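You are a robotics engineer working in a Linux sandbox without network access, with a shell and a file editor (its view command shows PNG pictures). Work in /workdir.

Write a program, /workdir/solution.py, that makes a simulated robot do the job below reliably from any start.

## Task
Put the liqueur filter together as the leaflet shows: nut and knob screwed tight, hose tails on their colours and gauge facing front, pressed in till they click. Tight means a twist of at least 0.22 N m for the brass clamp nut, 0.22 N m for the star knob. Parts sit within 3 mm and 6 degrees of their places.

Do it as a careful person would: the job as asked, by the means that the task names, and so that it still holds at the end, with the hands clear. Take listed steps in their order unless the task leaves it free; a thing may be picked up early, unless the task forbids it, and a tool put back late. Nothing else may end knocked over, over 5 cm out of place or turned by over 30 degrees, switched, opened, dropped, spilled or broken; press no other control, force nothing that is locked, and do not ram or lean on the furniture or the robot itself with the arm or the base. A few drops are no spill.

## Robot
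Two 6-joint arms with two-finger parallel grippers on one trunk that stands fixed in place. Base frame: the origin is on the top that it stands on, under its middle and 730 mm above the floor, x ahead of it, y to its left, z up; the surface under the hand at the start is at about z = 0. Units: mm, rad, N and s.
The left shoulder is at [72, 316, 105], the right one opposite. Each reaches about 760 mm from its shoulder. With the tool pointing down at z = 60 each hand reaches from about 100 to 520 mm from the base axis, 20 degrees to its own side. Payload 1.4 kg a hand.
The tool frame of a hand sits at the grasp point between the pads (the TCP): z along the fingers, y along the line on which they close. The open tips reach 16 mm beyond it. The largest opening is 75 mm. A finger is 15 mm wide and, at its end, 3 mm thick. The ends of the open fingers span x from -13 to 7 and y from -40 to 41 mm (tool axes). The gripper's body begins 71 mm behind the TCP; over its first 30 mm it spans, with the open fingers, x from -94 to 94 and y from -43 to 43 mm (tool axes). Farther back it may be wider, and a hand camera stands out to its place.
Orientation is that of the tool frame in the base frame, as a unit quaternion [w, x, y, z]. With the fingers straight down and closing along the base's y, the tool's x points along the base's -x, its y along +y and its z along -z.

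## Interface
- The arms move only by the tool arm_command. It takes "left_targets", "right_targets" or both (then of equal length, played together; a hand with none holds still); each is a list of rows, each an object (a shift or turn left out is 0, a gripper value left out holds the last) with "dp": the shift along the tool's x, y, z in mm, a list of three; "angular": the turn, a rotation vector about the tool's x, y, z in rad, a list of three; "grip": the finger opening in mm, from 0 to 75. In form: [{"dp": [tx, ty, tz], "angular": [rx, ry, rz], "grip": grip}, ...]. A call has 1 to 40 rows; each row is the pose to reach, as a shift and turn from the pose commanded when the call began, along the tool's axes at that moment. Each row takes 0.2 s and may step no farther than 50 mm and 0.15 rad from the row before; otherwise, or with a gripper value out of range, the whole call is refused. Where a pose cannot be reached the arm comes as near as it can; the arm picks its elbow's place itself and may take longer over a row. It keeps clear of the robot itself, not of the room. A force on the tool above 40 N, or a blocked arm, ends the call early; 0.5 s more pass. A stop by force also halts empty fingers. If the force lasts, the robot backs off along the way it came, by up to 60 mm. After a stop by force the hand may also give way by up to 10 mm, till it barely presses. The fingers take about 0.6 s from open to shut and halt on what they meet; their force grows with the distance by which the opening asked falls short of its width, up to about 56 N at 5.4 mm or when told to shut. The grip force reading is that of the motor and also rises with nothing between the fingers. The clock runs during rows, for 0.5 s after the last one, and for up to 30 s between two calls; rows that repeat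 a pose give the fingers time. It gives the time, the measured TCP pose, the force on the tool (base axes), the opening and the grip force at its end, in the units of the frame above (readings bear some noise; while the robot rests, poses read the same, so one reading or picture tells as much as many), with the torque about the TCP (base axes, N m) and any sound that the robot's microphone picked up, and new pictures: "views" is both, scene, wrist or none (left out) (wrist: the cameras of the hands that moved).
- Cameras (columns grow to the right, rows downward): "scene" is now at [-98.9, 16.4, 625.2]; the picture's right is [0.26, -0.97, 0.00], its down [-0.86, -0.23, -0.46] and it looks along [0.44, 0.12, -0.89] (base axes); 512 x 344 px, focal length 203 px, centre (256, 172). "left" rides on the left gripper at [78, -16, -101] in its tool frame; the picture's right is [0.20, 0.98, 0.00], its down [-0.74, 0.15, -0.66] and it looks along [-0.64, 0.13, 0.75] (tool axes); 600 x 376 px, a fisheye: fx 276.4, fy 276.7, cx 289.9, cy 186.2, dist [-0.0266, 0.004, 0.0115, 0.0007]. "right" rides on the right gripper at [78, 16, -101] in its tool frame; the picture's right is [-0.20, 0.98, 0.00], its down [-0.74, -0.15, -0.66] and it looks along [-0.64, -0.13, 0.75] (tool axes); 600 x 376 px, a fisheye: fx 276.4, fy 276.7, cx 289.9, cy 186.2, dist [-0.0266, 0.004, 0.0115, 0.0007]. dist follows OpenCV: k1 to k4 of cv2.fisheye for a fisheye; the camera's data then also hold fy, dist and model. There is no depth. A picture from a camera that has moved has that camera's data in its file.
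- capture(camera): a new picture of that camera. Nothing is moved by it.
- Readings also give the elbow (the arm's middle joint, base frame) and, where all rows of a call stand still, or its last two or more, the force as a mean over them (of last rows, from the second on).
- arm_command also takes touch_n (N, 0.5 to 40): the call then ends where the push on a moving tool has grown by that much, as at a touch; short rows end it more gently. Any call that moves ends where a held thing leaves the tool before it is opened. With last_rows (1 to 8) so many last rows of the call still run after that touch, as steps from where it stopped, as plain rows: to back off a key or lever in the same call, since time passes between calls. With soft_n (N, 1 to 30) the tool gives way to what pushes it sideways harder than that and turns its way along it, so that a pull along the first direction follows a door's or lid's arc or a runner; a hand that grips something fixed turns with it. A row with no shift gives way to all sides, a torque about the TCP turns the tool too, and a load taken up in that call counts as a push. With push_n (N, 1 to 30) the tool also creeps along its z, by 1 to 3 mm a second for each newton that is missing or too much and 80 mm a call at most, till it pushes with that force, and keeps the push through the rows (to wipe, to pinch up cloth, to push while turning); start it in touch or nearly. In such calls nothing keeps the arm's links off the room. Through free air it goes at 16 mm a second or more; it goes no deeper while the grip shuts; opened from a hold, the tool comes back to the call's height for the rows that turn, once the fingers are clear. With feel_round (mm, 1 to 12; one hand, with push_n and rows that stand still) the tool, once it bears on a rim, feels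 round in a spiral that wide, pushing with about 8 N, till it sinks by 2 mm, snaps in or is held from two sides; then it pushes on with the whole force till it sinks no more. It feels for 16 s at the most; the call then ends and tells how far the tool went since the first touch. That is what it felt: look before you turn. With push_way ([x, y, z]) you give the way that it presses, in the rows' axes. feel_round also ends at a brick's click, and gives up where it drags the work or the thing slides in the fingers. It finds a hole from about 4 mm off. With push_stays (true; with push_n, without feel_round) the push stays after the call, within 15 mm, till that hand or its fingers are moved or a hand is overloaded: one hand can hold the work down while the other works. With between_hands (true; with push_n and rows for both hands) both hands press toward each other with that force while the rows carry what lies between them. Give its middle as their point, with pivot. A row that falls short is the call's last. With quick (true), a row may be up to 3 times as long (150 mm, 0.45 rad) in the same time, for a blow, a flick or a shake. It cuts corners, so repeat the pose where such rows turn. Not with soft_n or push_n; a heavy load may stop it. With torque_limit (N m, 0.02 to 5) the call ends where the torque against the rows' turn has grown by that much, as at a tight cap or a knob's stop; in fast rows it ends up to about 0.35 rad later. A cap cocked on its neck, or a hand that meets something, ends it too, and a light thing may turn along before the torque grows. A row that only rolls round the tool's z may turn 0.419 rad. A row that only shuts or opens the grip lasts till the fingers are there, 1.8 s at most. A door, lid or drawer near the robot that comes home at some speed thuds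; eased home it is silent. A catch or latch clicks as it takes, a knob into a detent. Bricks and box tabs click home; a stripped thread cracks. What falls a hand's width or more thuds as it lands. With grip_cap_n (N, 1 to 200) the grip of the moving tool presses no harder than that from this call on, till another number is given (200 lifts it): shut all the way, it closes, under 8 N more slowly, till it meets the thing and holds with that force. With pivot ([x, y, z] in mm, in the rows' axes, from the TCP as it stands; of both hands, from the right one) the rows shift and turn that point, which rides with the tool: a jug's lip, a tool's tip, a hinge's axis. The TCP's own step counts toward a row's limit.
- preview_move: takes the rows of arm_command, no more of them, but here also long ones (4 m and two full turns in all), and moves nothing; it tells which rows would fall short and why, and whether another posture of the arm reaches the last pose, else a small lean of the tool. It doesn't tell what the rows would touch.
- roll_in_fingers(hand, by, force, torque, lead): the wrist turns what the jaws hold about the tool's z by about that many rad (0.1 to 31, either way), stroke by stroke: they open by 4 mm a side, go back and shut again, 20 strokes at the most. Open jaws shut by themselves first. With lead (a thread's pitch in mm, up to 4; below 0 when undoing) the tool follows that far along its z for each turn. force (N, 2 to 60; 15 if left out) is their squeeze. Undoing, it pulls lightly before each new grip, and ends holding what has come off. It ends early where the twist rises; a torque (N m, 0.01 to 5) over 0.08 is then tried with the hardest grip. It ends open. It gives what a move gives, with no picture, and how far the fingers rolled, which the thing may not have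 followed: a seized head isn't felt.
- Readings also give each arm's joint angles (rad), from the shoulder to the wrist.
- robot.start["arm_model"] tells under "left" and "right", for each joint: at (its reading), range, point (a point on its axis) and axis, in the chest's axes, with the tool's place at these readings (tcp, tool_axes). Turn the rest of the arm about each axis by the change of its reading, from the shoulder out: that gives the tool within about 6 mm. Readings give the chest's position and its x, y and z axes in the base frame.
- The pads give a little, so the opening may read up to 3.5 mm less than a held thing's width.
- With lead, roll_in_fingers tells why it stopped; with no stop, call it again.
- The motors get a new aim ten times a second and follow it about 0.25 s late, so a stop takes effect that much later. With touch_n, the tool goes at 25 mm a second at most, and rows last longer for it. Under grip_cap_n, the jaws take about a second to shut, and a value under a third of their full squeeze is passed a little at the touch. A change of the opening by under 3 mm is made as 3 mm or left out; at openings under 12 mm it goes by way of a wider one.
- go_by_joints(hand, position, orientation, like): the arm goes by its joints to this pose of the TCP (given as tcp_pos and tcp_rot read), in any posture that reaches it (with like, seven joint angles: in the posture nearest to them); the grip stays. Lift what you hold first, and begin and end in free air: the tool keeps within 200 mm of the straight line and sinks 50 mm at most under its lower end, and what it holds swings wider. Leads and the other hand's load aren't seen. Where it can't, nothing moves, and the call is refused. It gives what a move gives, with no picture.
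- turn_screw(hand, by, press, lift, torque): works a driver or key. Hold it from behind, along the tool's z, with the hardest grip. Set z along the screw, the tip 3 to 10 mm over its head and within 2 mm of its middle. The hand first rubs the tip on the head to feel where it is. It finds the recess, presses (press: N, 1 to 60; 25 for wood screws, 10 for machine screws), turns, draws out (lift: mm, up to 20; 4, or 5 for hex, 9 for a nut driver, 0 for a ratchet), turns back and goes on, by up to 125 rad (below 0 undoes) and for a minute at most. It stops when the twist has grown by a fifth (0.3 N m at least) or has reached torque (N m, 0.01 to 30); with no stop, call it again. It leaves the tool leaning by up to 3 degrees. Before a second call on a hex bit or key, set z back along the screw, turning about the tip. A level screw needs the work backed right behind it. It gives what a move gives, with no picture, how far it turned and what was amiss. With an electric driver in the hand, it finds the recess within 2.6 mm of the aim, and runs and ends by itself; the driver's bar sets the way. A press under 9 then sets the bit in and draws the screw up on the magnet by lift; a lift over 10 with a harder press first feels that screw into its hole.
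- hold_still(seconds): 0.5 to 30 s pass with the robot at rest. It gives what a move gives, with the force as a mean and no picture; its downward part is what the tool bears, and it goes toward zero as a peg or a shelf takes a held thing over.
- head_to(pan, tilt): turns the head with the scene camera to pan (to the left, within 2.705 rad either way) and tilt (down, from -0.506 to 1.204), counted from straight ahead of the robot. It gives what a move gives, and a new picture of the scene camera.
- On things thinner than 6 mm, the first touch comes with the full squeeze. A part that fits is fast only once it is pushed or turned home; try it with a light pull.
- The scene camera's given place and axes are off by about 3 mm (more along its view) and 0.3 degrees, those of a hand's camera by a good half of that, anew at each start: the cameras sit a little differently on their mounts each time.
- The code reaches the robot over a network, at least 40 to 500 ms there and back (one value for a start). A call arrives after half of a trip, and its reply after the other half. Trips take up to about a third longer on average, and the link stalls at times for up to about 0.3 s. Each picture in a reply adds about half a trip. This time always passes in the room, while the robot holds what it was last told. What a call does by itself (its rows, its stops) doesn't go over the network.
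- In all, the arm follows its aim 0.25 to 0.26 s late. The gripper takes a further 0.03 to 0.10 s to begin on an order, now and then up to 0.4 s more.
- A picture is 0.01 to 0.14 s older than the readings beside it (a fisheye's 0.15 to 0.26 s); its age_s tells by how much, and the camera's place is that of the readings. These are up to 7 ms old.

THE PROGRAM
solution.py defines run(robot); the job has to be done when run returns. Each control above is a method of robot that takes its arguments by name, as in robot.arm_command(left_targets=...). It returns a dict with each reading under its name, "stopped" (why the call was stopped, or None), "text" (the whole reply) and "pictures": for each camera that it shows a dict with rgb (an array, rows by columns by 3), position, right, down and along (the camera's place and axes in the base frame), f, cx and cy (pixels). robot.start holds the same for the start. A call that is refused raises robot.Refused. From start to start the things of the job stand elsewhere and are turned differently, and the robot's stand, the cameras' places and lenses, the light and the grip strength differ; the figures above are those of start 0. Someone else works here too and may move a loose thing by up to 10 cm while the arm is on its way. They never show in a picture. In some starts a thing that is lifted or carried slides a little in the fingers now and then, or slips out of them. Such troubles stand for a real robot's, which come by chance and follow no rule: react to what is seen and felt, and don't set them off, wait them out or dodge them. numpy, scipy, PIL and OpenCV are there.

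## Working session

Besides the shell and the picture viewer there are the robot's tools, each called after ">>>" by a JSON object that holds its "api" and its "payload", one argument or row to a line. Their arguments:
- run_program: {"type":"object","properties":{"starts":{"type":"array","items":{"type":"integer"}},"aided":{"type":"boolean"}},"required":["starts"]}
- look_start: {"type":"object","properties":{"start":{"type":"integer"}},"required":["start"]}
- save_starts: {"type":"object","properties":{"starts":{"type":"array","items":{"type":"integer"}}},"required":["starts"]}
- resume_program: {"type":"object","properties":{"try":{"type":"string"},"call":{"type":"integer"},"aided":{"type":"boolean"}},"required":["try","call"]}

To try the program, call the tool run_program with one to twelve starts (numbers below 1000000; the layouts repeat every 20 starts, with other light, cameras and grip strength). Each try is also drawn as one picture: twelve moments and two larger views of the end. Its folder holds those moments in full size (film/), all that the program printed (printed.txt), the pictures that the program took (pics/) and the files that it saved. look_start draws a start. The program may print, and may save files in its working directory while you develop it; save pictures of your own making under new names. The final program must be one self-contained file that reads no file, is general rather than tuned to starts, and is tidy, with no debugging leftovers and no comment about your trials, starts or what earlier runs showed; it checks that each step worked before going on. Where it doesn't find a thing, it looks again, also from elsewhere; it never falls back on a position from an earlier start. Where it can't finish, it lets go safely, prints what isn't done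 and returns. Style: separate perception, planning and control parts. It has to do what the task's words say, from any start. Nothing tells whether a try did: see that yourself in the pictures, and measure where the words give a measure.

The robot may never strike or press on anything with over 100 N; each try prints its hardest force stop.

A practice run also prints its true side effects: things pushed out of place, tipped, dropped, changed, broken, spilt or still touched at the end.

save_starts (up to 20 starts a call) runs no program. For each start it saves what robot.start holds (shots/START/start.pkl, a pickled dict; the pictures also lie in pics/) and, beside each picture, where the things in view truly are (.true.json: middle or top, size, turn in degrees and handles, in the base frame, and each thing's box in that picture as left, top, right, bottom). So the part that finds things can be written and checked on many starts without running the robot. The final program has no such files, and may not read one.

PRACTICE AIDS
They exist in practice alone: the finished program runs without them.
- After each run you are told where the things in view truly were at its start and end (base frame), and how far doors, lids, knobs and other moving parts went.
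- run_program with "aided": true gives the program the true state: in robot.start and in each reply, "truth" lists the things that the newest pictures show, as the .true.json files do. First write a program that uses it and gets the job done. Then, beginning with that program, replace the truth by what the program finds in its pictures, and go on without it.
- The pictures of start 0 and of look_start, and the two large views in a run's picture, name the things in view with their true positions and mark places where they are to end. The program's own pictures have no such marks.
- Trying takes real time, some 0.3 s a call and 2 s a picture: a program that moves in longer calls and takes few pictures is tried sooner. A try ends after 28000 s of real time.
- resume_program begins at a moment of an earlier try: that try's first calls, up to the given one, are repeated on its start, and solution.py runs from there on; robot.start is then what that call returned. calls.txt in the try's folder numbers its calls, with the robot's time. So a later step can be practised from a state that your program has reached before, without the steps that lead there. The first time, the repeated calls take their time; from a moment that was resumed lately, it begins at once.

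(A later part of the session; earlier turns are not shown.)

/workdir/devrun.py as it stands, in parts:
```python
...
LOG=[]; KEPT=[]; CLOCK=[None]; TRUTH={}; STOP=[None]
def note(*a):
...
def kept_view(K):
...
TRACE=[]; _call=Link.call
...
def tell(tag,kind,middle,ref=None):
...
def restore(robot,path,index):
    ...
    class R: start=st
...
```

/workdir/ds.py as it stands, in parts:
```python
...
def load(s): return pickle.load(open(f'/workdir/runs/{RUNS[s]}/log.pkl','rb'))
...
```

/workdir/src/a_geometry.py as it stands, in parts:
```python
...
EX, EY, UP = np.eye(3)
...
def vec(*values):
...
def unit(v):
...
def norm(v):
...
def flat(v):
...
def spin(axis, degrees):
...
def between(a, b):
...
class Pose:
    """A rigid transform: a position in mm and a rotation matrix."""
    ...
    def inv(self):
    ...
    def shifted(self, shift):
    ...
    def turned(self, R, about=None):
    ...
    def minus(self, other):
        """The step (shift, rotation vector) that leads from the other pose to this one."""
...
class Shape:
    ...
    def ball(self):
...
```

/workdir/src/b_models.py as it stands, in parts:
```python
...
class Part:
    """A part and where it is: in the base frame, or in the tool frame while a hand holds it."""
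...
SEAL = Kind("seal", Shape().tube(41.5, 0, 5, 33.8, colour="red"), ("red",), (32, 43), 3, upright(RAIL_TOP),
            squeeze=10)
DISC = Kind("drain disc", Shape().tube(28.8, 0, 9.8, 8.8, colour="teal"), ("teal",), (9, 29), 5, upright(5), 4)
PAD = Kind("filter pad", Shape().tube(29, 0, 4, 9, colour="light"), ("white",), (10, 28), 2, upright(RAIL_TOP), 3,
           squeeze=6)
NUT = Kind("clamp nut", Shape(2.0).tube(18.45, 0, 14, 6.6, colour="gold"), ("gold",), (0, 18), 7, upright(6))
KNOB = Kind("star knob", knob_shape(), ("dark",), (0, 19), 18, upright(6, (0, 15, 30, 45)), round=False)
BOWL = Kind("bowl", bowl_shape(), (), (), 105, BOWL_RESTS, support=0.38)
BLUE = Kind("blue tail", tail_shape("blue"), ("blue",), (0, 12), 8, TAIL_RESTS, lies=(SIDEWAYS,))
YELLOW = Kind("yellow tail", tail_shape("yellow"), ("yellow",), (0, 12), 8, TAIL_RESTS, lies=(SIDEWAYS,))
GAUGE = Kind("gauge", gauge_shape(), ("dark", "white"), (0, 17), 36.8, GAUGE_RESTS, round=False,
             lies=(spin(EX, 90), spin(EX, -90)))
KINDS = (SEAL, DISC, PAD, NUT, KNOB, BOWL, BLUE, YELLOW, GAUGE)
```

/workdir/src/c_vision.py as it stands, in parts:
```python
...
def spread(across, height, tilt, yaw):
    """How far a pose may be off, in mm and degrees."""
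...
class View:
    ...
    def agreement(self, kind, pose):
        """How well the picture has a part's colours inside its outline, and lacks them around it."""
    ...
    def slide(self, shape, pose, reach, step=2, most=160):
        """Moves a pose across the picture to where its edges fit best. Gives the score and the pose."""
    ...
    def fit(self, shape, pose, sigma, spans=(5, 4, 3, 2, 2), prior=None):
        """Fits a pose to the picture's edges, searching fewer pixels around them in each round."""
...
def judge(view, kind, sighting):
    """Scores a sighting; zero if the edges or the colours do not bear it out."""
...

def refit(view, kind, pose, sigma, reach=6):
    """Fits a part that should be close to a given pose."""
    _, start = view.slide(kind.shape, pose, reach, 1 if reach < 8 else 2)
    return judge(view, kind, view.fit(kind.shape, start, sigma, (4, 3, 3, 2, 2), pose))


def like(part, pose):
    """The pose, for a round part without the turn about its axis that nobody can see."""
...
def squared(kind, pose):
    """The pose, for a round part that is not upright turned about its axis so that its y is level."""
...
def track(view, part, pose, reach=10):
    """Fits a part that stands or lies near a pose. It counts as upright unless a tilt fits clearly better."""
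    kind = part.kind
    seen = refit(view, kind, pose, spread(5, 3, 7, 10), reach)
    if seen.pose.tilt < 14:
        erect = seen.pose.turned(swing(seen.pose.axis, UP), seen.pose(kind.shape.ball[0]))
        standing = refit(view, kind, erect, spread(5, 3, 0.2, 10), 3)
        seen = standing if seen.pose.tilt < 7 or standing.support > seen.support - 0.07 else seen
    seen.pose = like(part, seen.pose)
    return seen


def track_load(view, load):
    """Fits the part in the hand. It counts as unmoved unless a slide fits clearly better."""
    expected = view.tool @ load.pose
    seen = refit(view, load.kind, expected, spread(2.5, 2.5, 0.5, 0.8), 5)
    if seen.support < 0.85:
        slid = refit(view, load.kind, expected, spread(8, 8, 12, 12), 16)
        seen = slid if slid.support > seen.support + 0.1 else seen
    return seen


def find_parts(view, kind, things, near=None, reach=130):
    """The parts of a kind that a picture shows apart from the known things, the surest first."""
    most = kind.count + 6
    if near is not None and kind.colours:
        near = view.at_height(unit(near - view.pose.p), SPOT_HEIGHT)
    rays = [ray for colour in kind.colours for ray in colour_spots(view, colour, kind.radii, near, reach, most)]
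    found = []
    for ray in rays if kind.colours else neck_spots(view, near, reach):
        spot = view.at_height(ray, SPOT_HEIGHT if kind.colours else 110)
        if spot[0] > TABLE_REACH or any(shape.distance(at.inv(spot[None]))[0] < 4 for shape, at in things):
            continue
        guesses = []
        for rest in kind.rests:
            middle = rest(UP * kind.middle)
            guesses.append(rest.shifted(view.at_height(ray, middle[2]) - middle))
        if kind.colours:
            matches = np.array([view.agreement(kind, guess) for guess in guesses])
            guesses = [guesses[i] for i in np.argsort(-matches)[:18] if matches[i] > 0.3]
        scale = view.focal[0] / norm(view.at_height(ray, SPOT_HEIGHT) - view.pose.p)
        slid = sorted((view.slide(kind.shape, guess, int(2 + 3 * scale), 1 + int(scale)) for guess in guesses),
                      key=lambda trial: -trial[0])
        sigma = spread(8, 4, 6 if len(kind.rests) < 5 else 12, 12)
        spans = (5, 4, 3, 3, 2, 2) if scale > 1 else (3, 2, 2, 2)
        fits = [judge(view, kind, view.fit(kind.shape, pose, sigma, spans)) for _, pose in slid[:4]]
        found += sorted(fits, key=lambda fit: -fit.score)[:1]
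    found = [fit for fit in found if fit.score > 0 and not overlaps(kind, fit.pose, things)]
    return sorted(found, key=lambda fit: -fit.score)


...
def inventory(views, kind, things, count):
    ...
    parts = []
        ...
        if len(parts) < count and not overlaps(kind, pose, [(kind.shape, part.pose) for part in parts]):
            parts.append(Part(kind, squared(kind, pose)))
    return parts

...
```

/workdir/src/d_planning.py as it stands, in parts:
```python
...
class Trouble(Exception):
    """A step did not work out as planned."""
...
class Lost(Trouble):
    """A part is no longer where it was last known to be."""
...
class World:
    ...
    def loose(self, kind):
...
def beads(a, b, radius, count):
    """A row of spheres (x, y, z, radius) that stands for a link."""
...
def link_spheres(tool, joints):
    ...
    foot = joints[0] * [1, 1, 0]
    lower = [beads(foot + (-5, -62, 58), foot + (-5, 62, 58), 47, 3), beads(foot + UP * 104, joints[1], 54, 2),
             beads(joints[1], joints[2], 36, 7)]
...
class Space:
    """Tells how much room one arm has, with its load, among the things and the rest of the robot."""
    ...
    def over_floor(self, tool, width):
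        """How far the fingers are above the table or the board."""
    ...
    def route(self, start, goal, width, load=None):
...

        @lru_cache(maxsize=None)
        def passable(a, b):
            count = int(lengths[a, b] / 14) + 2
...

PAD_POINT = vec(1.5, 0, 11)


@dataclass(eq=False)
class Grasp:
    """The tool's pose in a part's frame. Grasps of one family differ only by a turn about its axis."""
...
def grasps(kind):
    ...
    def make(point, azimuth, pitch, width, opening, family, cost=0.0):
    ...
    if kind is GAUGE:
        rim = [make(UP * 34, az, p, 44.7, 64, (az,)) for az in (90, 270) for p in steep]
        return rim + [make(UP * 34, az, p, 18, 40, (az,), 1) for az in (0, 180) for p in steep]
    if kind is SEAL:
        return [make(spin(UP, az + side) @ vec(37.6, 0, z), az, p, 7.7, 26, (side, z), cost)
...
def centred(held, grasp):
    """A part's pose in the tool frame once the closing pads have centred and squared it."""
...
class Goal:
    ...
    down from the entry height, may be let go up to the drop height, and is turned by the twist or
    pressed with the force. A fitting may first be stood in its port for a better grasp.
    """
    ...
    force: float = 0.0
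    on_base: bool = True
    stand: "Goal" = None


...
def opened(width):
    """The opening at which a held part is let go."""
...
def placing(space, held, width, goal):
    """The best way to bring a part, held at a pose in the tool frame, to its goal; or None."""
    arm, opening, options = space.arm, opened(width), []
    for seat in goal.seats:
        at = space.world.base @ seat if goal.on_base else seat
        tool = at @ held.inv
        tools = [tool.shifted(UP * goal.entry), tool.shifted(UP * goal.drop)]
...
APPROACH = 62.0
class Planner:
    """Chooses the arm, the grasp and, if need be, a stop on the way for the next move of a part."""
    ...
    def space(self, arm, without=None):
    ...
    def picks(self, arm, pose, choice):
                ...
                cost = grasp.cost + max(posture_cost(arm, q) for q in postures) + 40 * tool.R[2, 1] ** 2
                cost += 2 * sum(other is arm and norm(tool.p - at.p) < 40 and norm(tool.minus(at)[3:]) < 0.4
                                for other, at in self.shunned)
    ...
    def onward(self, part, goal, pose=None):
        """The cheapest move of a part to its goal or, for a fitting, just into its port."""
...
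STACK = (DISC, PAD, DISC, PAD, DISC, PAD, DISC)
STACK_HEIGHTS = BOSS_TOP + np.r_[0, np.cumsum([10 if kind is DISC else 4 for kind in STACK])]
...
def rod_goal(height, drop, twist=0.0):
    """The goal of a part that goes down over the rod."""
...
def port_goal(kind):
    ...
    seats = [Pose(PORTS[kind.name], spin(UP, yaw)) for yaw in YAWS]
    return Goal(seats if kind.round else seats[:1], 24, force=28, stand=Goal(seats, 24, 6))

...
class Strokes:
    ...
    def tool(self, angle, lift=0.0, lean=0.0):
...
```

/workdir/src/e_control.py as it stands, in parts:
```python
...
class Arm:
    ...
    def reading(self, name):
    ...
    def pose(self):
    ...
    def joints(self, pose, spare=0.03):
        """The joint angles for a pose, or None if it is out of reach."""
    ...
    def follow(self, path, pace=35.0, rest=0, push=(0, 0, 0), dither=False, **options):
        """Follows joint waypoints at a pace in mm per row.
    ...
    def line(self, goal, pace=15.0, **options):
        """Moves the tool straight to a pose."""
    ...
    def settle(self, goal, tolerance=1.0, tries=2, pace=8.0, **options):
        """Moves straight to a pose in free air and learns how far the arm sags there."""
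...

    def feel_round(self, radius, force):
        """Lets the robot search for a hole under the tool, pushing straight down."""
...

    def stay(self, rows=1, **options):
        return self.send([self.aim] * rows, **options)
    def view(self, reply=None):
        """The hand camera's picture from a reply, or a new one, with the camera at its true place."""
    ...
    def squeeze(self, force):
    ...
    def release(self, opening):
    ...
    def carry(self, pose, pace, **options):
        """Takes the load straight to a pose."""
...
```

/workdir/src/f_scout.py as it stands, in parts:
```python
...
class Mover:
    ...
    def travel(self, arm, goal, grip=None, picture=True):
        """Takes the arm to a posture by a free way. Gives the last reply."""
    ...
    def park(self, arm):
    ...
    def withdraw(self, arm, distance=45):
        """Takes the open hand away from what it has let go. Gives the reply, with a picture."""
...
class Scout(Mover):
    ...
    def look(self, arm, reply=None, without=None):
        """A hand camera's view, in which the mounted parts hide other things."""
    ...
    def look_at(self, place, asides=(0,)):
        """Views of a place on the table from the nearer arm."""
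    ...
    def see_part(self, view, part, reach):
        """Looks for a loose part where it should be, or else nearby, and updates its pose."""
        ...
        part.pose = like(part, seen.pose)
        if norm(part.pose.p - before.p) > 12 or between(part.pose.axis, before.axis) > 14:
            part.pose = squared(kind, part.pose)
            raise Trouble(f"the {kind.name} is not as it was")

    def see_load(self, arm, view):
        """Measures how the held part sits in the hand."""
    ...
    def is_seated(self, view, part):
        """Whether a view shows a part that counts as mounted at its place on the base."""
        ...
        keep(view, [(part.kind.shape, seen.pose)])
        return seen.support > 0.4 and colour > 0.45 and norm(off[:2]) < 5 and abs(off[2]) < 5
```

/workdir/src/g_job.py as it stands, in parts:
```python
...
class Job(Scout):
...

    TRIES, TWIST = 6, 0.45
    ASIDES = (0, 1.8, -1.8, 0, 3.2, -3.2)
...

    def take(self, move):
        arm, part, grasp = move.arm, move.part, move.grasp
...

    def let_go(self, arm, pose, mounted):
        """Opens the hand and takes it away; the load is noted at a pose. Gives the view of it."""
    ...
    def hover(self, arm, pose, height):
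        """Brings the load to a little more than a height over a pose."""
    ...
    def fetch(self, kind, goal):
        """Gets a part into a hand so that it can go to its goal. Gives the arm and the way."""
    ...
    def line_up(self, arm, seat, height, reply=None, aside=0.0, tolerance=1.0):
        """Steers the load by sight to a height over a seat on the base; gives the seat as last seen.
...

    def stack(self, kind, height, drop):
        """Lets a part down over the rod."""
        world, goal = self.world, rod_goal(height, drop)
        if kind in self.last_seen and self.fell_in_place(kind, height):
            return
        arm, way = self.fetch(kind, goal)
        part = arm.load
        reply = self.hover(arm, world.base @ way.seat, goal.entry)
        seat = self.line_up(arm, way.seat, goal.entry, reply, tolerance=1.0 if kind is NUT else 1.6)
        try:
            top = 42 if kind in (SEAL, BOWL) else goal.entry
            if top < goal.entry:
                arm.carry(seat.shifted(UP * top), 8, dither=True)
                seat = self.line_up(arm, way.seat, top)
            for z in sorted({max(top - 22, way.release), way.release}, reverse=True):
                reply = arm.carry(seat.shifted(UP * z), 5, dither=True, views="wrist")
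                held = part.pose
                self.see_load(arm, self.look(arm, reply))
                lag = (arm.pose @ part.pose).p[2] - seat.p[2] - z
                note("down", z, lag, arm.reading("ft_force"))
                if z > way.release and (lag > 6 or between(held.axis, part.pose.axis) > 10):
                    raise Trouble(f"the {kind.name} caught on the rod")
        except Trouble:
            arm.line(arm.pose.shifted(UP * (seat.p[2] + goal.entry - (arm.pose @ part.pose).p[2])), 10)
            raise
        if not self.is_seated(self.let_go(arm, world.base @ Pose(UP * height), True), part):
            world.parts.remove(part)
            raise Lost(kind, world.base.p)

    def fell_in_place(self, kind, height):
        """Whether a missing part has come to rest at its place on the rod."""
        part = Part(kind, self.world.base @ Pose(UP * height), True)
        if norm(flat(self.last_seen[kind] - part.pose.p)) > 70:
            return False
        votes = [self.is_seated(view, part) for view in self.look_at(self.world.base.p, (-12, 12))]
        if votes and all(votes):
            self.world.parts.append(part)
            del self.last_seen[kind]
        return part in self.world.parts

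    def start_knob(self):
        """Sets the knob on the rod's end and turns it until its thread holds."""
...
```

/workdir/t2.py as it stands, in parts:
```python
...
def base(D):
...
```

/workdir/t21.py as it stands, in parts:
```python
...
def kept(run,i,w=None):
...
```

```bash
cd /workdir && awk '$1>492 && $1<530' runs/037_start9/log.txt | cut -c1-120; grep -h -E "down 0.00|down [0-4]\.[0-9]+ " runs/037_start*/log.txt | awk '{printf "%s ",$4}'; echo; grep -h "TRUE lined" runs/037_start*/log.txt | grep -E "disc|pad" | sed 's/.*lined//; s/yaw.*//' | tr -s ' ' | tr '\n' ';'
```

```text
  494 load 0.80 0.90 [ 0.2  0.   0.2 -0.3  0.3  0.1] #78
  500 load 0.79 0.90 [-0.   0.  -0.2 -0.1 -0.1  0.1] #79
  500 base 0.78 0.36 [-0.1 -0.6  1.  -0.3  0.5 -0.3] #80
  505 load 0.76 0.90 [-0.2  0.1  0.4  0.   0.1 -0. ] #81
  505 base 0.73 0.36 [-0.3 -0.2  0.9 -0.2  0.4 -0. ] #82
  505 off [ 2.  -0.1 -1.4  0.   0.1  0.1]
  509 load 0.73 0.90 [ 0.1 -0.1 -0.1  0.1 -0.  -0.1] #83
  509 base 0.67 0.37 [ 0.3  0.2  1.1 -0.2  0.5  0.2] #84
  509 off [-0.5 -1.9  0.3  0.   0.1  0. ]
  514 load 0.78 0.90 [-0.  -0.   0.1 -0.   0.   0. ] #85
  514 base 0.69 0.37 [ 0.  -0.2  1.2 -0.2  0.5 -0. ] #86
  514 off [-1.1  1.2 -1.1  0.1  0.  -0.2]
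  514    TRUE lined filter pad [  0.  -2. 170.] tilt 0 yaw 105 [168.0, 173.0]
  518 load 0.80 0.90 [ 0.1  0.1 -0.2 -0.1  0.1  0. ] #87
  518 down 71.90 1.52 [0.1, -0.4, -0.6]
  526 load 0.25 0.94 [ 1.9  0.6 -1.6 -0.1  0.2  0.1] #88
  526 down 0.00 10.59 [-0.5, 2.1, 3.8]
  529    TRUE let go filter pad [ 0.  0. 64.] tilt 0 yaw 127 [62.0, 66.0]
  529 base 0.81 0.50 [ 0.2  0.5  1.3 -0.2  0.3  0.1] #89
  529 seated 0.05 0.28 0.80 [-1.3  0.4 -0.5 -0.2  0.   0.1] #90
  529 TROUBLE stack filter pad 2 the filter pad is gone from where it was
0.86 0.74 -0.39 0.79 2.33 1.00 1.55 1.93 0.11 4.67 0.59 4.06 4.99 1.65 1.65 47.13 2.04 0.42 0.10 4.73 0.44 0.68 0.57 2.47 1.35 10.59 13.36 4.10 
 drain disc [ -0.1 1. 175. ] tilt 0 ; filter pad [ 0. 0. 172.] tilt 0 ; drain disc [ -1. -0.1 172. ] tilt 0 ; filter pad [ 1.1 -0.9 173. ] tilt 0 ; drain disc [ 0. 0. 174.] tilt 0 ; filter pad [ 0.9 1.1 173. ] tilt 0 ; drain disc [ 0. 0. 176.] tilt 1 ; drain disc [ 1.2 0.7 174. ] tilt 2 ; filter pad [ 0.2 1. 173. ] tilt 0 ; drain disc [ -0.7 1.2 177. ] tilt 0 ; filter pad [ 0.5 1.9 172. ] tilt 0 ; drain disc [ -0.7 1.2 176. ] tilt 0 ; filter pad [ 0. 0. 170.] tilt 0 ; drain disc [ -1.7 1.5 175. ] tilt 0 ; drain disc [ -0.8 0.6 172. ] tilt 1 ; filter pad [ 0. 0. 170.] tilt 1 ; drain disc [ -2. -0.9 174. ] tilt 0 ; filter pad [ 0. 0. 172.] tilt 0 ; drain disc [ -2. -0.9 173. ] tilt 1 ; filter pad [ 0. 0. 170.] tilt 1 ; drain disc [ 0. 0. 176.] tilt 1 ; drain disc [ 1. -1. 177.] tilt 1 ; filter pad [ 1. -1. 172.] tilt 0 ; drain disc [ 1. -1. 173.] tilt 1 ; filter pad [ 0. -2. 170.] tilt 0 ; filter pad [ 2. -1. 171.] tilt 0 ; filter pad [ 2. -2. 172.] tilt 1 ; drain disc [ 1. -1. 174.] tilt 1 ;
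```

```bash
cd /workdir && cat > t31.py <<'E'
import devrun,time; from devrun import *
job=restore(None,'runs/037_start13',15); w=job.world
g=w.loose(GAUGE)[0]; print(g.middle,g.pose.tilt,g.pose.yaw)
K=pickle.load(open('runs/037_start13/kept.pkl','rb'))
print([x for x in K[175][5]['truth'] if 'gauge' in x['name']])
for i in (175,176,177,178):
    v=kept_view(K[i])
    for yaw in (0,):
        P=g.pose
        for sg in (spread(5,3,7,10),spread(5,3,.2,10)):
            s=refit(v,GAUGE,P,sg,10); print(i,round(s.support,2),round(s.score,2),s.pose(GAUGE.shape.ball[0]),round(s.pose.tilt),round(s.pose.yaw),[round(v.agreement(GAUGE,s.pose@Pose(R=spin(UP,a))),2) for a in (0,180)])
E
python3 t31.py; grep -E "gauge" runs/037_start13/log.txt | head -8 | cut -c1-150; grep -h -B8 -A4 "47.13" runs/037_start*/log.txt | cut -c1-120
```

```text
[ 254.3 -572.4   43.8] 72.57098888173765 -103.58773152758711
[{'name': 'pressure gauge', 'centre': [244.0, -548.0, 44.0], 'size': [45.0, 18.0, 71.0], 'yaw': -89.0, 'tilt': 0, 'foot_top_z': [9.0, 80.0]}]
175 0.75 0.81 [ 250.5 -564.5   53.5] 64 -89 [0.87, 0.78]
175 0.61 0.72 [ 252.  -573.1   48.6] 73 -103 [0.82, 0.53]
176 0.74 0.79 [ 247.8 -562.6   48.1] 64 -94 [0.83, 0.73]
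176 0.59 0.0 [ 248.9 -569.6   35.7] 73 -107 [0.57, 0.36]
177 0.39 0.0 [ 256.5 -564.3   47.7] 76 -109 [0.44, 0.07]
177 0.36 0.0 [ 255.7 -563.7   48.2] 73 -105 [0.43, 0.08]
178 0.32 0.0 [ 258.5 -565.9   47.3] 75 -120 [0.34, 0.03]
178 0.29 0.0 [ 259.5 -565.7   46.8] 73 -101 [0.36, 0.04]
   87 rate gauge [ 252.7 -584.8   39.5] 79 0.72 3
   87 rate gauge [ 334.4 -293.4   18.3] 91 0.00 7
   87 rate gauge [ 335.4 -266.    27.7] 72 0.07 8
   87 rate gauge [ 319.1 -120.9   21. ] 81 0.00 10
   87 rate gauge [ 246.4 -557.8   40.1] 12 0.70 3
   87 rate gauge [ 325.  -157.7   50.6] 14 0.06 12
   87 rate gauge [ 258.3 -617.8   19.6] 91 0.19 3
   87 rate gauge [ -61.6 -648.1   25.8] 92 0.00 1
  280 base 0.84 0.46 [-0.7 -2.1  2.  -0.2  0.8 -0.1] #46
  284 load 0.88 0.87 [-0.1 -0.   0.1 -0.2 -0.4 -0.1] #47
  284 base 0.87 0.46 [-0.6 -0.3  2.5 -0.4  0.7  0. ] #48
  284 off [ 0.5  0.8 -1.4  1.   0.1 -0.1]
  284    TRUE lined drain disc [ -0.8   0.6 172. ] tilt 1 yaw -56 [166.0, 177.0]
  289 load 0.82 0.87 [-0.  -0.1 -0.1 -0.1 -0.1 -0.1] #49
  289 down 95.90 0.21 [0.1, -0.5, 0.1]
  297 load 0.78 0.87 [ 0.3 -0.  -4.1 -0.2 -0.6 -0.1] #50
  297 down 0.00 47.13 [3.6, 12.1, 20.0]
  301    TRUE let go drain disc [ 0.  0. 57.] tilt 0 yaw -53 [52.0, 62.0]
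  301 base 0.75 0.68 [ 0.6  0.7  2.6 -0.6  0.5  0.1] #51
  301 seated 0.79 0.66 1.00 [-0.7 -0.8  1.8  0.2 -0.1 -0.2] #52
  301 STEP 4 stack filter pad 1 t=301.0
```

```bash
cd /workdir && cat > sub.py <<'E'
def sub(f,a,b,n=1):
    s=open('/workdir/src/'+f).read(); assert s.count(a)>=1,(f,a); open('/workdir/src/'+f,'w').write(s.replace(a,b,n))
def block(f,start,end,new):
    s=open('/workdir/src/'+f).read(); i=s.index(start); j=s.index(end,i+len(start)); open('/workdir/src/'+f,'w').write(s[:i]+new+s[j:])
E
python3 - <<'E'
from sub import *
# vision
sub('c_vision.py','''def refit(view, kind, pose, sigma, reach=6):
    """Fits a part that should be close to a given pose."""
    _, start = view.slide(kind.shape, pose, reach, 1 if reach < 8 else 2)
    return judge(view, kind, view.fit(kind.shape, start, sigma, (4, 3, 3, 2, 2), pose))
''','''def facing(views, kind, pose):
    """The pose or, for the gauge, its half turn: whichever has the dial where the pictures show it."""
    flipped = pose @ Pose(R=spin(UP, 180))
    lead = sum(view.agreement(kind, flipped) - view.agreement(kind, pose) for view in views if kind is GAUGE)
    return flipped if lead > 0.15 else pose


def plausibility(kind, pose):
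    """Less than one for a part that would hang in the air on its side."""
    return 1.0 if pose.tilt < 20 else float(np.interp(pose(kind.shape.hull)[:, 2].min(), (11, 17), (1, 0.8)))


def refit(view, kind, pose, sigma, reach=6):
    """Fits a part that should be close to a given pose."""
    _, start = view.slide(kind.shape, pose, reach, 1 if reach < 8 else 2)
    seen = view.fit(kind.shape, start, sigma, (4, 3, 3, 2, 2), pose)
    seen.pose = facing([view], kind, seen.pose)
    return judge(view, kind, seen)
''')
sub('c_vision.py','''    seen.pose = like(part, seen.pose)
    return seen
''','''    seen.pose = like(part, seen.pose)
    seen.score *= plausibility(kind, seen.pose)
    return seen
''')
sub('c_vision.py','''    seen = refit(view, load.kind, expected, spread(2.5, 2.5, 0.5, 0.8), 5)''',
'''    tilt = 2.0 if load.kind in FITTINGS else 0.5
    seen = refit(view, load.kind, expected, spread(2.5, 2.5, tilt, 0.8), 5)''')
sub('c_vision.py','''        found += sorted(fits, key=lambda fit: -fit.score)[:1]''','''        for fit in fits:
            fit.score *= plausibility(kind, fit.pose)
        found += sorted(fits, key=lambda fit: -fit.score)[:2 if kind is GAUGE else 1]''')
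sub('c_vision.py','''parts.append(Part(kind, squared(kind, pose)))''','''parts.append(Part(kind, squared(kind, facing(views, kind, pose))))''')
sub('b_models.py','''KINDS = (SEAL, DISC, PAD, NUT, KNOB, BOWL, BLUE, YELLOW, GAUGE)''','''FITTINGS = (GAUGE, BLUE, YELLOW)
KINDS = (SEAL, DISC, PAD, NUT, KNOB, BOWL, BLUE, YELLOW, GAUGE)''')
# planning
sub('d_planning.py','beads(foot + (-5, -62, 58), foot + (-5, 62, 58), 47, 3), beads(foot + UP * 104, joints[1], 54, 2)','beads(foot + (-5, -62, 58), foot + (-5, 62, 58), 42, 3), beads(foot + UP * 104, joints[1], 48, 2)')
sub('d_planning.py','''        rim = [make(UP * 34, az, p, 44.7, 64, (az,)) for az in (90, 270) for p in steep]
        return rim + [make(UP * 34, az, p, 18, 40, (az,), 1) for az in (0, 180) for p in steep]
''','''        rim = [make(UP * 34, az, p, 44.7, 64, (az,), 0.7 * (-55 < p < -15)) for az in (90, 270) for p in steep]
        askew = [Grasp(grasp.tool.turned(spin(EY, angle), UP * 36.8), 44.7, 64, (*grasp.family, angle), grasp.cost + 0.3)
                 for grasp in rim if abs(grasp.family[0]) > 60 for angle in (-45, -25, 25, 45)]
        return rim + askew + [make(UP * 34, az, p, 18, 40, (az,), 1) for az in (0, 180) for p in steep]
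''')
sub('d_planning.py','''    arm, opening, options = space.arm, opened(width), []
    for seat in goal.seats:''','''    arm, opening, options = space.arm, opened(width), []
    if goal.force and goal.faced and abs(unit(held.inv(arm.mount.p) - UP * GAUGE.middle)[1]) < 0.35:
        return None
    for seat in goal.seats:''')
sub('d_planning.py','''    on_base: bool = True
    stand''','''    on_base: bool = True
    faced: bool = False
    stand''')
sub('d_planning.py','''pressed with the force. A fitting may first be stood in its port for a better grasp.''','''pressed with the force. A faced part is held so that the camera sees its front or its back.
    A fitting may first be stood in its port for a better grasp.''')
sub('d_planning.py','force=28, stand','force=28, faced=not kind.round, stand')
# scout
sub('f_scout.py','''        if norm(part.pose.p - before.p) > 12 or between(part.pose.axis, before.axis) > 14:
            part.pose = squared(kind, part.pose)
            raise Trouble(f"the {kind.name} is not as it was")''','''        moved = part.pose.minus(before)
        if norm(moved[:3]) > 12 or norm(moved[3:]) > 0.25:
            part.pose = squared(kind, part.pose)
            raise Trouble(f"the {kind.name} is not as it was")''')
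sub('f_scout.py','''        return seen.support > 0.4 and colour > 0.45 and''','''        return seen.support > 0.4 and colour > (0.45 if part.kind in STACK else 0.2) and''')
E
grep -n "def see_part" -A22 src/f_scout.py | head -5
```

```text
182:    def see_part(self, view, part, reach):
183-        """Looks for a loose part where it should be, or else nearby, and updates its pose."""
184-        kind, before = part.kind, part.pose
185-        seen = track(view, part, before, reach)
186-        if seen.score < 0.6 or before.tilt > 45 and reach > 8:
```

```bash
cd /workdir && python3 - <<'E'
from sub import *
block('e_control.py','    def feel_round','    def stay','''    def stir(self, pose, radius):
        """Moves the tool to and fro through a pose in several level directions."""
        ends = [pose.shifted(spin(UP, angle) @ EX * radius) for angle in (0, 180, 60, 240, 120, 300, 30, 210)]
        return self.follow([q for q in map(self.chain.solve, ends + [pose]) if q is not None], 3)

''')
block('g_job.py','    def take(self, move)','    def let_go','''    def grip(self, move):
        """Shuts the fingers on a part, guided by the hand's camera."""
        arm, part, grasp = move.arm, move.part, move.grasp

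        def target(back=0.0):
            return part.pose @ grasp.tool @ Pose(-UP * back)

        self.park(arm.other)
        self.shunned.append((arm, target()))
        self.see_part(self.look(arm, self.travel(arm, arm.joints(target(APPROACH), 0), grasp.opening)), part, 10)
        self.see_part(self.look(arm, arm.settle(target(26), 3, views="wrist")), part, 6)
        skim = 2.0 * (Space(self.world, arm).over_floor(target(), grasp.opening) < 2)
        arm.line(target().shifted(-UP * skim), 5, dither=True)
        held, arrived = arm.pose.inv @ part.pose, norm(arm.pose.p - target().p) < 7
        note("at", arm.pose.minus(target()) * DEG)
        if arrived:
            arm.squeeze(part.kind.squeeze)
        note("width", arm.width, arm.reading("grip_force"))
        if not arrived or not -7 < arm.width - grasp.width < 4:
            arm.release(grasp.opening)
            self.withdraw(arm)
            raise Trouble(f"the fingers missed the {part.kind.name}")
        self.world.parts.remove(part)
        part.pose, arm.load, arm.held_width = centred(held, grasp), part, arm.width
        self.shunned.pop()

    def take(self, move):
        arm = move.arm
        self.grip(move)
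        reply = arm.line(arm.pose.shifted(UP * 25), 10, rest=1, views="wrist")
        if reply["short"] or not self.see_load(arm, self.look(arm, reply)):
            raise Trouble(f"the {move.part.kind.name} did not come up with the hand")

''')
block('g_job.py','    def stack(self','    def start_knob','''    def stack(self, kind, height, drop):
        """Lets a part down over the rod."""
        world, goal = self.world, rod_goal(height, drop)
        if kind in self.last_seen and self.find_on_rod(kind, height):
            return
        hanging = [part for part in world.loose(kind) if norm(flat(part.pose.p - world.base.p)) < 9]
        if hanging:
            move = Planner(world, self.arms, self.shunned).onward(hanging[0], goal)
            if not move:
                raise Trouble(f"no hand can free the {kind.name} on the rod")
            self.grip(move)
            arm = move.arm
            arm.stir(arm.pose.shifted(-UP * 4), 4.5)
        else:
            arm, way = self.fetch(kind, goal)
            self.thread_on(arm, way, goal.entry)
        part = arm.load
        if not self.is_seated(self.let_go(arm, world.base @ Pose(UP * height), True), part):
            world.parts.remove(part)
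            raise Lost(kind, world.base.p)

    def thread_on(self, arm, way, entry):
        """Takes the load down along the rod, and stirs it past the sleeve's shoulder if it catches there."""
        def sinks_to(z):
            held = part.pose
            reply = arm.line(tool.shifted(UP * z), 5, dither=True, views="wrist")
            if reply["stopped"]:
                raise Trouble(f"the hand with the {kind.name} was stopped")
            seen = self.see_load(arm, self.look(arm, reply))
            lag = (arm.pose @ part.pose).p[2] - seat.p[2] - z
            note("down", z, lag, between(held.axis, part.pose.axis), arm.reading("ft_force"))
            return seen and lag < 4 and between(held.axis, part.pose.axis) < 5

        part, kind = arm.load, arm.load.kind
        reply = self.hover(arm, self.world.base @ way.seat, entry)
        seat = self.line_up(arm, way.seat, entry, reply, tolerance=1.0 if kind is NUT else 1.6)
        try:
            top = 42 if kind in (SEAL, BOWL) else entry
            if top < entry:
                arm.carry(seat.shifted(UP * top), 8, dither=True)
                seat = self.line_up(arm, way.seat, top)
            tool, z, shoulder = seat @ part.pose.inv, top - 22, SLEEVE_TOP - way.seat.p[2]
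            if z > way.release and not sinks_to(z):
                raise Trouble(f"the {kind.name} caught on the rod")
            if kind in STACK and way.release < shoulder:
                z = max(shoulder - 8, way.release)
                if not sinks_to(z) or shoulder - z < 6:
                    arm.stir(tool.shifted(UP * z), 4.5)
                    note("stirred", (arm.pose @ part.pose).p[2] - seat.p[2] - z, arm.reading("ft_force"))
            if z != way.release:
                sinks_to(way.release)
        except Trouble:
            arm.line(arm.pose.shifted(UP * (seat.p[2] + entry - (arm.pose @ part.pose).p[2])), 10)
            raise

    def find_on_rod(self, kind, height):
        """Tells whether a missing part has come to rest at its place; takes note if it hangs higher on the rod."""
        world = self.world
        part = Part(kind, world.base @ Pose(UP * height), True)
        if norm(flat(self.last_seen[kind] - part.pose.p)) > 70:
            return False
        views = self.look_at(world.base.p, (-12, 12))
        if not views or not all([self.is_seated(view, part) for view in views]):
            fits = [track(view, part, world.base @ Pose(UP * z)) for view in views for z in (SLEEVE_TOP, THREAD_TOP)]
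            note("hanging", [(round(fit.score, 2), world.base.inv(fit.pose.p)) for fit in fits])
            fits = [fit for fit in fits if fit.score > 0.55 and fit.pose.p[2] > height + 2.5 and kind in STACK]
            if not fits:
                return False
            part = Part(kind, squared(kind, max(fits, key=lambda fit: fit.score).pose))
        world.parts.append(part)
        del self.last_seen[kind]
        return part.mounted

''')
sub('g_job.py','TRIES, TWIST = 6, 0.45','TRIES, TWIST = 9, 0.45')
sub('d_planning.py','cost += 2 * sum(other is arm','cost += 2.5 * sum(other is arm')
E
cat > exp_catch.py <<'E'
import devrun; from devrun import *
def main(robot,path,step):
    job=restore(robot,path,step); CLOCK[0]=job.link; w=job.world
    try:
      for kind,height in ((PAD,STACK_HEIGHTS[3]),(DISC,STACK_HEIGHTS[4])):
        goal=rod_goal(height,SLEEVE_TOP+2-height); arm,way=job.fetch(kind,goal); part=arm.load
        for ang in (0,90,200,300):
            seat=job.line_up(arm,way.seat,goal.entry,job.hover(arm,w.base@way.seat,goal.entry),tolerance=1.6)
            tool=seat@part.pose.inv; z=SLEEVE_TOP-height-8
            arm.line(tool.shifted(UP*(z+16)),5,dither=True); tool=tool.shifted(spin(UP,ang)@EX*3)
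            for k in range(2):
                held=part.pose
                r=arm.line(tool.shifted(UP*z),5,dither=True,views='wrist') if k==0 else arm.stir(tool.shifted(UP*z),4.5) and None
                v=job.look(arm,r); job.see_load(arm,v); note('RES',ang,k,(arm.pose@part.pose).p[2]-seat.p[2]-z,between(held.axis,part.pose.axis),arm.reading('ft_force'),arm.width); tell('x',kind,arm.pose(part.middle),way.seat.p)
            if ang!=300:
                arm.line(tool.shifted(UP*goal.entry),8); job.see_load(arm,job.look(arm))
        job.let_go(arm,w.base@Pose(UP*height),True)
    except Exception: note('CRASH',traceback.format_exc())
    open('trace.txt','w').write('\n'.join(TRACE)+'\n'); open('log.txt','w').write('\n'.join(LOG)+'\n'); pickle.dump(KEPT,open('kept.pkl','wb'))
E
cat > solution.py <<'E'
import sys; sys.path.insert(0,"/workdir")
import exp_catch
def run(robot): exp_catch.main(robot,'/workdir/runs/037_start9',6)
E
grep -n " 474.1 s" runs/037_start9/calls.txt
```

```text
120:120 474.1 s arm_command
```

>>> {"api": "resume_program", "payload": {
  "try": "037_start9",
  "call": 120,
  "aided": true
}}

```text
start 9: the program ran to its end; ended at 529 s after 15 calls; force stops 0; side effects: fl pad1 is still touched; picture: runs/040_start9/film.png
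truly, at the start (base frame, mm): filter base middle [351.0, -2.0, 81.0], turned -88.0 degrees; drain disc middle [412.0, 420.0, 13.0], turned -80.0 degrees; filter pad middle [313.0, 381.0, 18.0], turned 90.0 degrees; drain disc middle [406.0, 334.0, 13.0], turned 68.0 degrees; filter pad middle [313.0, 291.0, 18.0], turned 90.0 degrees; drain disc middle [389.0, 201.0, 13.0], turned 90.0 degrees; filter pad middle [314.0, 201.0, 18.0], turned 90.0 degrees; drain disc middle [112.0, 418.0, 5.0], turned -10.0 degrees; bowl seal middle [383.0, -219.0, 19.0], turned 90.0 degrees; filter bowl middle [454.0, -325.0, 60.0], turned 15.0 degrees; brass clamp nut middle [223.0, 269.0, 15.0], turned 76.0 degrees; star knob middle [239.0, 201.0, 21.0], turned 90.0 degrees; blue hose tail middle [268.0, -211.0, 33.0], turned -90.0 degrees; yellow hose tail middle [239.0, -297.0, 20.0], turned 92.0 degrees; pressure gauge middle [268.0, -351.0, 44.0], turned -90.0 degrees; bowl board middle [353.0, -281.0, 10.0], turned -90.0 degrees
truly, at the end (base frame, mm): filter base middle [164.0, -10.0, 81.0], turned -90.0 degrees; drain disc middle [163.0, -10.0, 71.0], turned -171.0 degrees; filter pad middle [315.0, 382.0, 18.0], turned 82.0 degrees; drain disc middle [406.0, 335.0, 13.0], turned 68.0 degrees; filter pad middle [162.0, -13.0, 183.0], turned 14.0 degrees; drain disc middle [163.0, -10.0, 57.0], turned 119.0 degrees; filter pad middle [164.0, -10.0, 64.0], turned 37.0 degrees; bowl seal middle [164.0, -11.0, 43.0], turned 87.0 degrees; filter bowl middle [455.0, -325.0, 60.0], turned 15.0 degrees; brass clamp nut middle [224.0, 269.0, 15.0], turned 76.0 degrees; star knob middle [239.0, 201.0, 21.0], turned 90.0 degrees; blue hose tail middle [269.0, -211.0, 33.0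], turned -90.0 degrees; yellow hose tail middle [236.0, -297.0, 20.0], turned -177.0 degrees; pressure gauge middle [269.0, -351.0, 44.0], turned -90.0 degrees; bowl board middle [354.0, -281.0, 10.0], turned -90.0 degrees; disc board middle [314.0, 291.0, 11.0], turned -90.0 degrees
```

```bash
cd /workdir && tail -22 runs/040_start9/log.txt | cut -c1-160
```

```text
  516 load 0.30 0.86 [-11.9  -0.6   1.4  -2.2  -5.8   1.1] #7
  516 RES 0 0 4.23 0.00 [-1.5, 0.2, 1.6] 57.50
  516    TRUE x filter pad [ 1.  0. 95.] tilt 28 yaw 104 [80.0, 111.0]
  523 load 0.22 0.94 [ 2.4 -2.6  0.1  0.   0.1 -0. ] #8
  523 RES 0 1 3.89 0.00 [0.0, -1.7, 1.9] 57.50
  523    TRUE x filter pad [ 1.  0. 95.] tilt 29 yaw 104 [79.0, 111.0]
  527 load 0.25 0.91 [ 1.   0.2 -1.7 -0.3 -0.1  0.2] #9
  529 load 0.23 0.90 [-0.2 -1.8  1.3  0.1 -0.2 -0.1] #10
  529 CRASH Traceback (most recent call last):
  File "/workdir/exp_catch.py", line 8, in main
    seat=job.line_up(arm,way.seat,goal.entry,job.hover(arm,w.base@way.seat,goal.entry),tolerance=1.6)
  File "/workdir/devrun.py", line 53, in lu
    r=_lu(self,arm,seat,*a,**k); tell('lined',arm.load.kind,arm.pose(arm.load.middle),seat.p); return r
  File "/workdir/src/g_job.py", line 139, in line_up
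    load, seen = arm.load, aimed(reply)
                           ~~~~~^^^^^^^
  File "/workdir/src/g_job.py", line 136, in aimed
    seen = self.aim(arm, reply, seat)
  File "/workdir/src/f_scout.py", line 215, in aim
    raise Trouble(f"the {load.kind.name} has slid in the hand")
d_planning.Trouble: the filter pad has slid in the hand
```

```bash
cd /workdir && python3 - <<'E'
from sub import *
block('e_control.py','    def stir','    def stay','''    def stir(self, pose, radius, sink):
        """Moves the tool to and fro in changing level directions while it slowly sinks to a pose."""
        ends = [pose.shifted(spin(UP, 165 * i) @ EX * radius + UP * sink * (1 - i / 12)) for i in range(13)]
        return self.follow([q for q in map(self.chain.solve, ends + [pose]) if q is not None], 3)

''')
s=open('exp_catch.py').read()
a=s.index("            arm.line(tool.shifted(UP*(z+16))"); b=s.index("            if ang!=300")
s=s[:a]+'''            tool=tool.shifted(spin(UP,ang)@EX*2.2); arm.line(tool.shifted(UP*(z+12)),5,dither=True)
            for k in range(2):
                held=part.pose
                r=arm.line(tool.shifted(UP*z),5,dither=True,views='wrist') if k==1 else arm.stir(tool.shifted(UP*(z+4)),4,7) and None
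                v=job.look(arm,r); job.see_load(arm,v); note('RES',ang,k,(arm.pose@part.pose).p[2]-seat.p[2]-z,between(held.axis,part.pose.axis),arm.reading('ft_force'),arm.width); tell('x',kind,arm.pose(part.middle),way.seat.p)
'''+s[b:]
s=s.replace("(0,90,200,300)","(0,90,180,45,135,230,300)")
open('exp_catch.py','w').write(s)
E
```

```text
(no output)
```

>>> {"api": "resume_program", "payload": {
  "try": "037_start9",
  "call": 120,
  "aided": true
}}

```text
start 9: the program ran to its end; ended at 532 s after 15 calls; force stops 0; side effects: fl pad1 is still touched; picture: runs/041_start9/film.png
truly, at the start (base frame, mm): filter base middle [351.0, -2.0, 81.0], turned -88.0 degrees; drain disc middle [412.0, 420.0, 13.0], turned -80.0 degrees; filter pad middle [313.0, 381.0, 18.0], turned 90.0 degrees; drain disc middle [406.0, 334.0, 13.0], turned 68.0 degrees; filter pad middle [313.0, 291.0, 18.0], turned 90.0 degrees; drain disc middle [389.0, 201.0, 13.0], turned 90.0 degrees; filter pad middle [314.0, 201.0, 18.0], turned 90.0 degrees; drain disc middle [112.0, 418.0, 5.0], turned -10.0 degrees; bowl seal middle [383.0, -219.0, 19.0], turned 90.0 degrees; filter bowl middle [454.0, -325.0, 60.0], turned 15.0 degrees; brass clamp nut middle [223.0, 269.0, 15.0], turned 76.0 degrees; star knob middle [239.0, 201.0, 21.0], turned 90.0 degrees; blue hose tail middle [268.0, -211.0, 33.0], turned -90.0 degrees; yellow hose tail middle [239.0, -297.0, 20.0], turned 92.0 degrees; pressure gauge middle [268.0, -351.0, 44.0], turned -90.0 degrees; bowl board middle [353.0, -281.0, 10.0], turned -90.0 degrees
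truly, at the end (base frame, mm): filter base middle [164.0, -10.0, 81.0], turned -90.0 degrees; drain disc middle [163.0, -10.0, 71.0], turned -171.0 degrees; filter pad middle [315.0, 382.0, 18.0], turned 82.0 degrees; drain disc middle [406.0, 335.0, 13.0], turned 68.0 degrees; filter pad middle [162.0, -12.0, 183.0], turned 15.0 degrees; drain disc middle [163.0, -10.0, 57.0], turned 119.0 degrees; filter pad middle [164.0, -10.0, 64.0], turned 37.0 degrees; bowl seal middle [164.0, -11.0, 43.0], turned 87.0 degrees; filter bowl middle [455.0, -325.0, 60.0], turned 15.0 degrees; brass clamp nut middle [224.0, 269.0, 15.0], turned 76.0 degrees; star knob middle [239.0, 201.0, 21.0], turned 90.0 degrees; blue hose tail middle [269.0, -211.0, 33.0], turned -90.0 degrees; yellow hose tail middle [236.0, -297.0, 20.0], turned -177.0 degrees; pressure gauge middle [269.0, -351.0, 44.0], turned -90.0 degrees; bowl board middle [354.0, -281.0, 10.0], turned -90.0 degrees; disc board middle [314.0, 291.0, 11.0], turned -90.0 degrees
```

```bash
cd /workdir && grep -E "RES|TRUE|CRASH|Trouble|STOP" runs/041_start9/log.txt | cut -c1-120
```

```text
  506    TRUE lined filter pad [  2.  -1. 170.] tilt 0 yaw 105 [168.0, 172.0]
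  521 RES 0 0 3.26 0.00 [-1.5, 1.3, -0.9] 57.50
  521    TRUE x filter pad [ 0.  0. 94.] tilt 8 yaw 105 [88.0, 100.0]
  525 RES 0 1 -0.65 0.00 [0.3, -1.9, 2.3] 57.50
  525    TRUE x filter pad [ 1.  0. 90.] tilt 8 yaw 105 [84.0, 97.0]
  531 CRASH Traceback (most recent call last):
    raise Trouble(f"the {load.kind.name} has slid in the hand")
d_planning.Trouble: the filter pad has slid in the hand
```

```bash
cd /workdir && grep -E "load" runs/041_start9/log.txt | cut -c1-120; python3 show.py 041s9:5,7-10+040s9:7,9,10 4 360 110
```

```text
  495 load 0.78 0.87 [-0.3  0.  -0.1 -0.2  0.1  0.1] #2
  501 load 0.80 0.87 [-0.1  0.1 -0.  -0.  -0.1  0. ] #3
  506 load 0.71 0.87 [-0.  -0.   0.2  0.1  0.  -0.1] #5
  521 load 0.36 0.91 [ 1.4 -0.4 -0.1 -0.2  0.9  0.1] #7
  525 load 0.37 0.89 [ 1.2 -0.2  0.4 -0.1  0.9  0.1] #8
  529 load 0.39 0.89 [ 0.8 -0.  -0.   0.   0.2  0. ] #9
  531 load 0.42 0.89 [ 0.5  0.3  0.6 -0.2  0.4  0.1] #10
    r=_lu(self,arm,seat,*a,**k); tell('lined',arm.load.kind,arm.pose(arm.load.middle),seat.p); return r
    load, seen = arm.load, aimed(reply)
    raise Trouble(f"the {load.kind.name} has slid in the hand")
```

View /workdir/v/a.png

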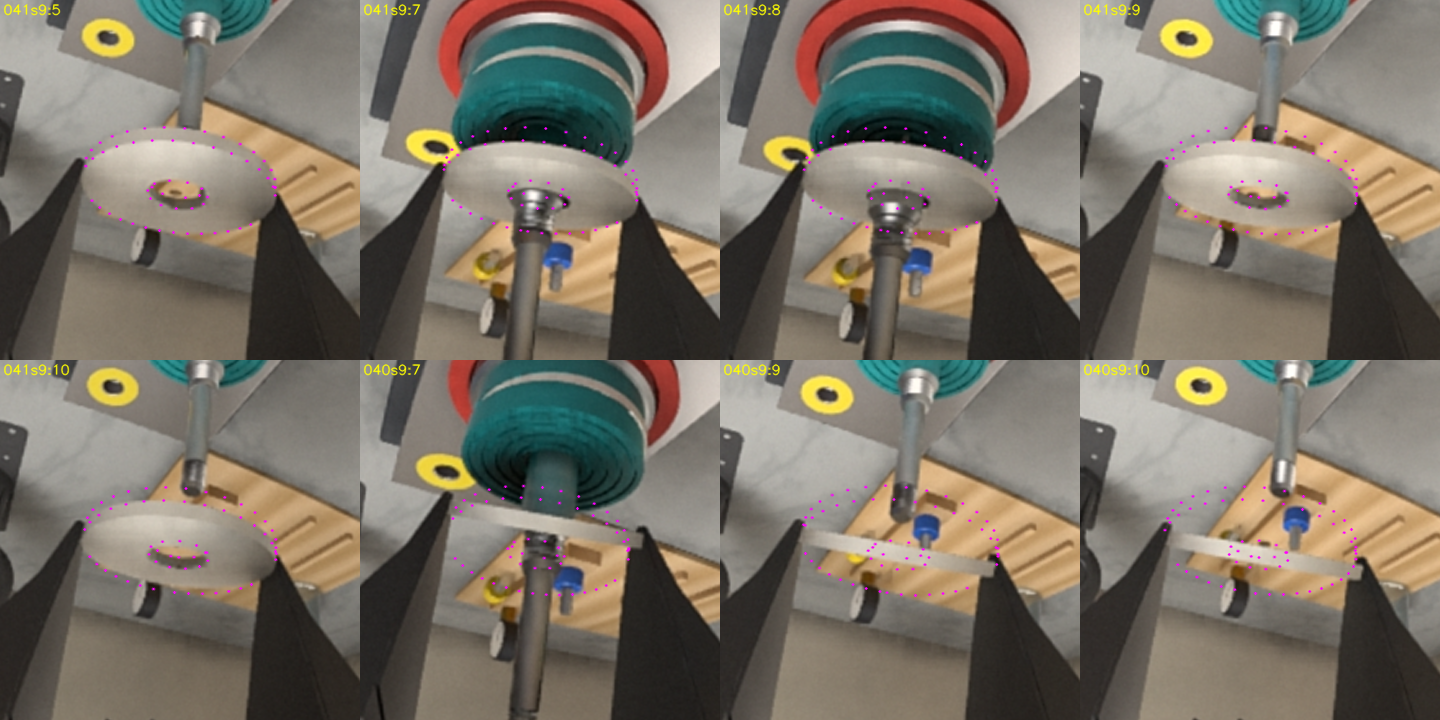

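```bash
cd /workdir && python3 - <<'E'
from sub import *
sub('d_planning.py','PAD_POINT = vec(1.5, 0, 11)\n\n\n','')
sub('b_models.py','@lru_cache(maxsize=None)\ndef hand_shape','PAD_POINT = vec(1.5, 0, 11)\n\n\n@lru_cache(maxsize=None)\ndef hand_shape')
block('c_vision.py','    if seen.support < 0.85:','def find_parts','''    if seen.support < 0.72:
        pivoted = [expected.turned(spin(view.tool.R[:, 1], angle), view.tool(PAD_POINT)) for angle in range(-42, 43, 6)]
        slid = sorted((view.slide(load.kind.shape, pose, 20) for pose in pivoted), key=lambda trial: -trial[0])
        fits = [refit(view, load.kind, pose, spread(3, 3, 4, 4), 2) for _, pose in slid[:3]]
        seen = max([seen] + [fit for fit in fits if fit.support > seen.support + 0.12], key=lambda fit: fit.support)
    return seen


''')
E
cat > t32.py <<'E'
import devrun,time; from devrun import *
for run,idx in (('041',(5,7,8,9,10)),('040',(5,7,8,9,10))):
    K=pickle.load(open(f'runs/{run}_start9/kept.pkl','rb')); v=kept_view(K[5]); held=v.tool.inv@K[5][5]['items'][0][1]
    for i in idx:
        v=kept_view(K[i]); t=time.time(); s=track_load(v,Part(PAD,held)); print(run,i,round(s.support,2),(v.tool.inv@s.pose).minus(held)*DEG,round(time.time()-t,2))
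# false alarms on the ordinary in-hand views
n=0
for st in (0,5,13):
    K=pickle.load(open(f'runs/037_start{st}/kept.pkl','rb')); L=open(f'runs/037_start{st}/log.txt').read().split('\n')
    for l in L:
        if ' load ' in l:
            i=int(l.split('#')[1]); name,p=K[i][5]['items'][0]; kind=[k for k in KINDS if k.name==name][0]; v=kept_view(K[i]); s=track_load(v,Part(kind,v.tool.inv@p)); d=s.pose.minus(p)*DEG; n+=1
            if np.abs(d).max()>2: print(st,i,name,l.split()[2],round(s.support,2),d)
print(n)
E
python3 t32.py
```

```text
041 5 0.7 [ 0. -0. -0.  0.  0. -0.] 0.14
041 7 0.66 [ 0.7  0.  -0.8 -0.2  7.3  0.1] 0.14
041 8 0.64 [ 0.8 -0.  -1.  -0.2  7.5  0.1] 0.14
041 9 0.8 [ 0.5 -0.1 -0.6 -0.   7.2  0. ] 0.15
041 10 0.76 [ 0.4 -0.  -0.6 -0.1  7.2  0.1] 0.13
040 5 0.72 [ 0. -0. -0.  0.  0. -0.] 0.04
040 7 0.79 [ 2.8 -0.9 -3.8 -0.  29.2  0.2] 0.13
040 8 0.86 [ 2.2 -0.7 -3.7 -0.2 29.   0.2] 0.14
040 9 0.86 [ 1.4 -0.2 -2.7 -0.2 28.9  0.2] 0.14
040 10 0.76 [ 0.7 -0.3 -3.4 -0.5 26.6  0.2] 0.14
0 85 filter pad 0.41 0.62 [ 2.3 -0.1 -0.9  2.1  7.3  0.4]
5 109 filter pad 0.38 0.74 [ 0.4  0.1 -1.6 11.6  2.7 -0.5]
13 39 drain disc 0.60 0.8 [-1.6  1.4  3.9 -0.8 -1.5 -0.1]
13 179 gauge 0.63 0.65 [ -0.6  -0.1   0.    4.8  -0.7 179.4]
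13 180 gauge 0.62 0.62 [ -0.2  -0.   -0.    3.6   0.4 179.8]
13 182 gauge 0.66 0.67 [ -0.7  -0.3   0.1   5.3   0.2 179.4]
13 184 gauge 0.68 0.67 [ -0.1  -0.1   0.    1.8   1.4 179.7]
13 186 gauge 0.70 0.71 [ -0.   -0.   -0.    0.3   0.5 179.8]
13 188 gauge 0.73 0.75 [   0.1    0.     0.     1.5    1.2 -179.8]
13 190 gauge 0.72 0.73 [  0.    0.    0.    0.1  -0.1 180. ]
13 192 gauge 0.64 0.65 [ -0.6  -0.2   0.1   4.7   2.2 179.4]
13 194 gauge 0.73 0.72 [   0.     0.     0.     0.8    0.3 -180. ]
13 196 gauge 0.77 0.75 [   0.1    0.2    0.    -0.7    1.6 -179.8]
13 198 gauge 0.71 0.69 [ -0.1  -0.1   0.    1.    1.4 179.8]
13 200 gauge 0.76 0.76 [   0.     0.     0.     0.1    0.5 -180. ]
13 202 gauge 0.69 0.69 [ -0.7  -0.2   0.    4.3   1.1 179.6]
204
```

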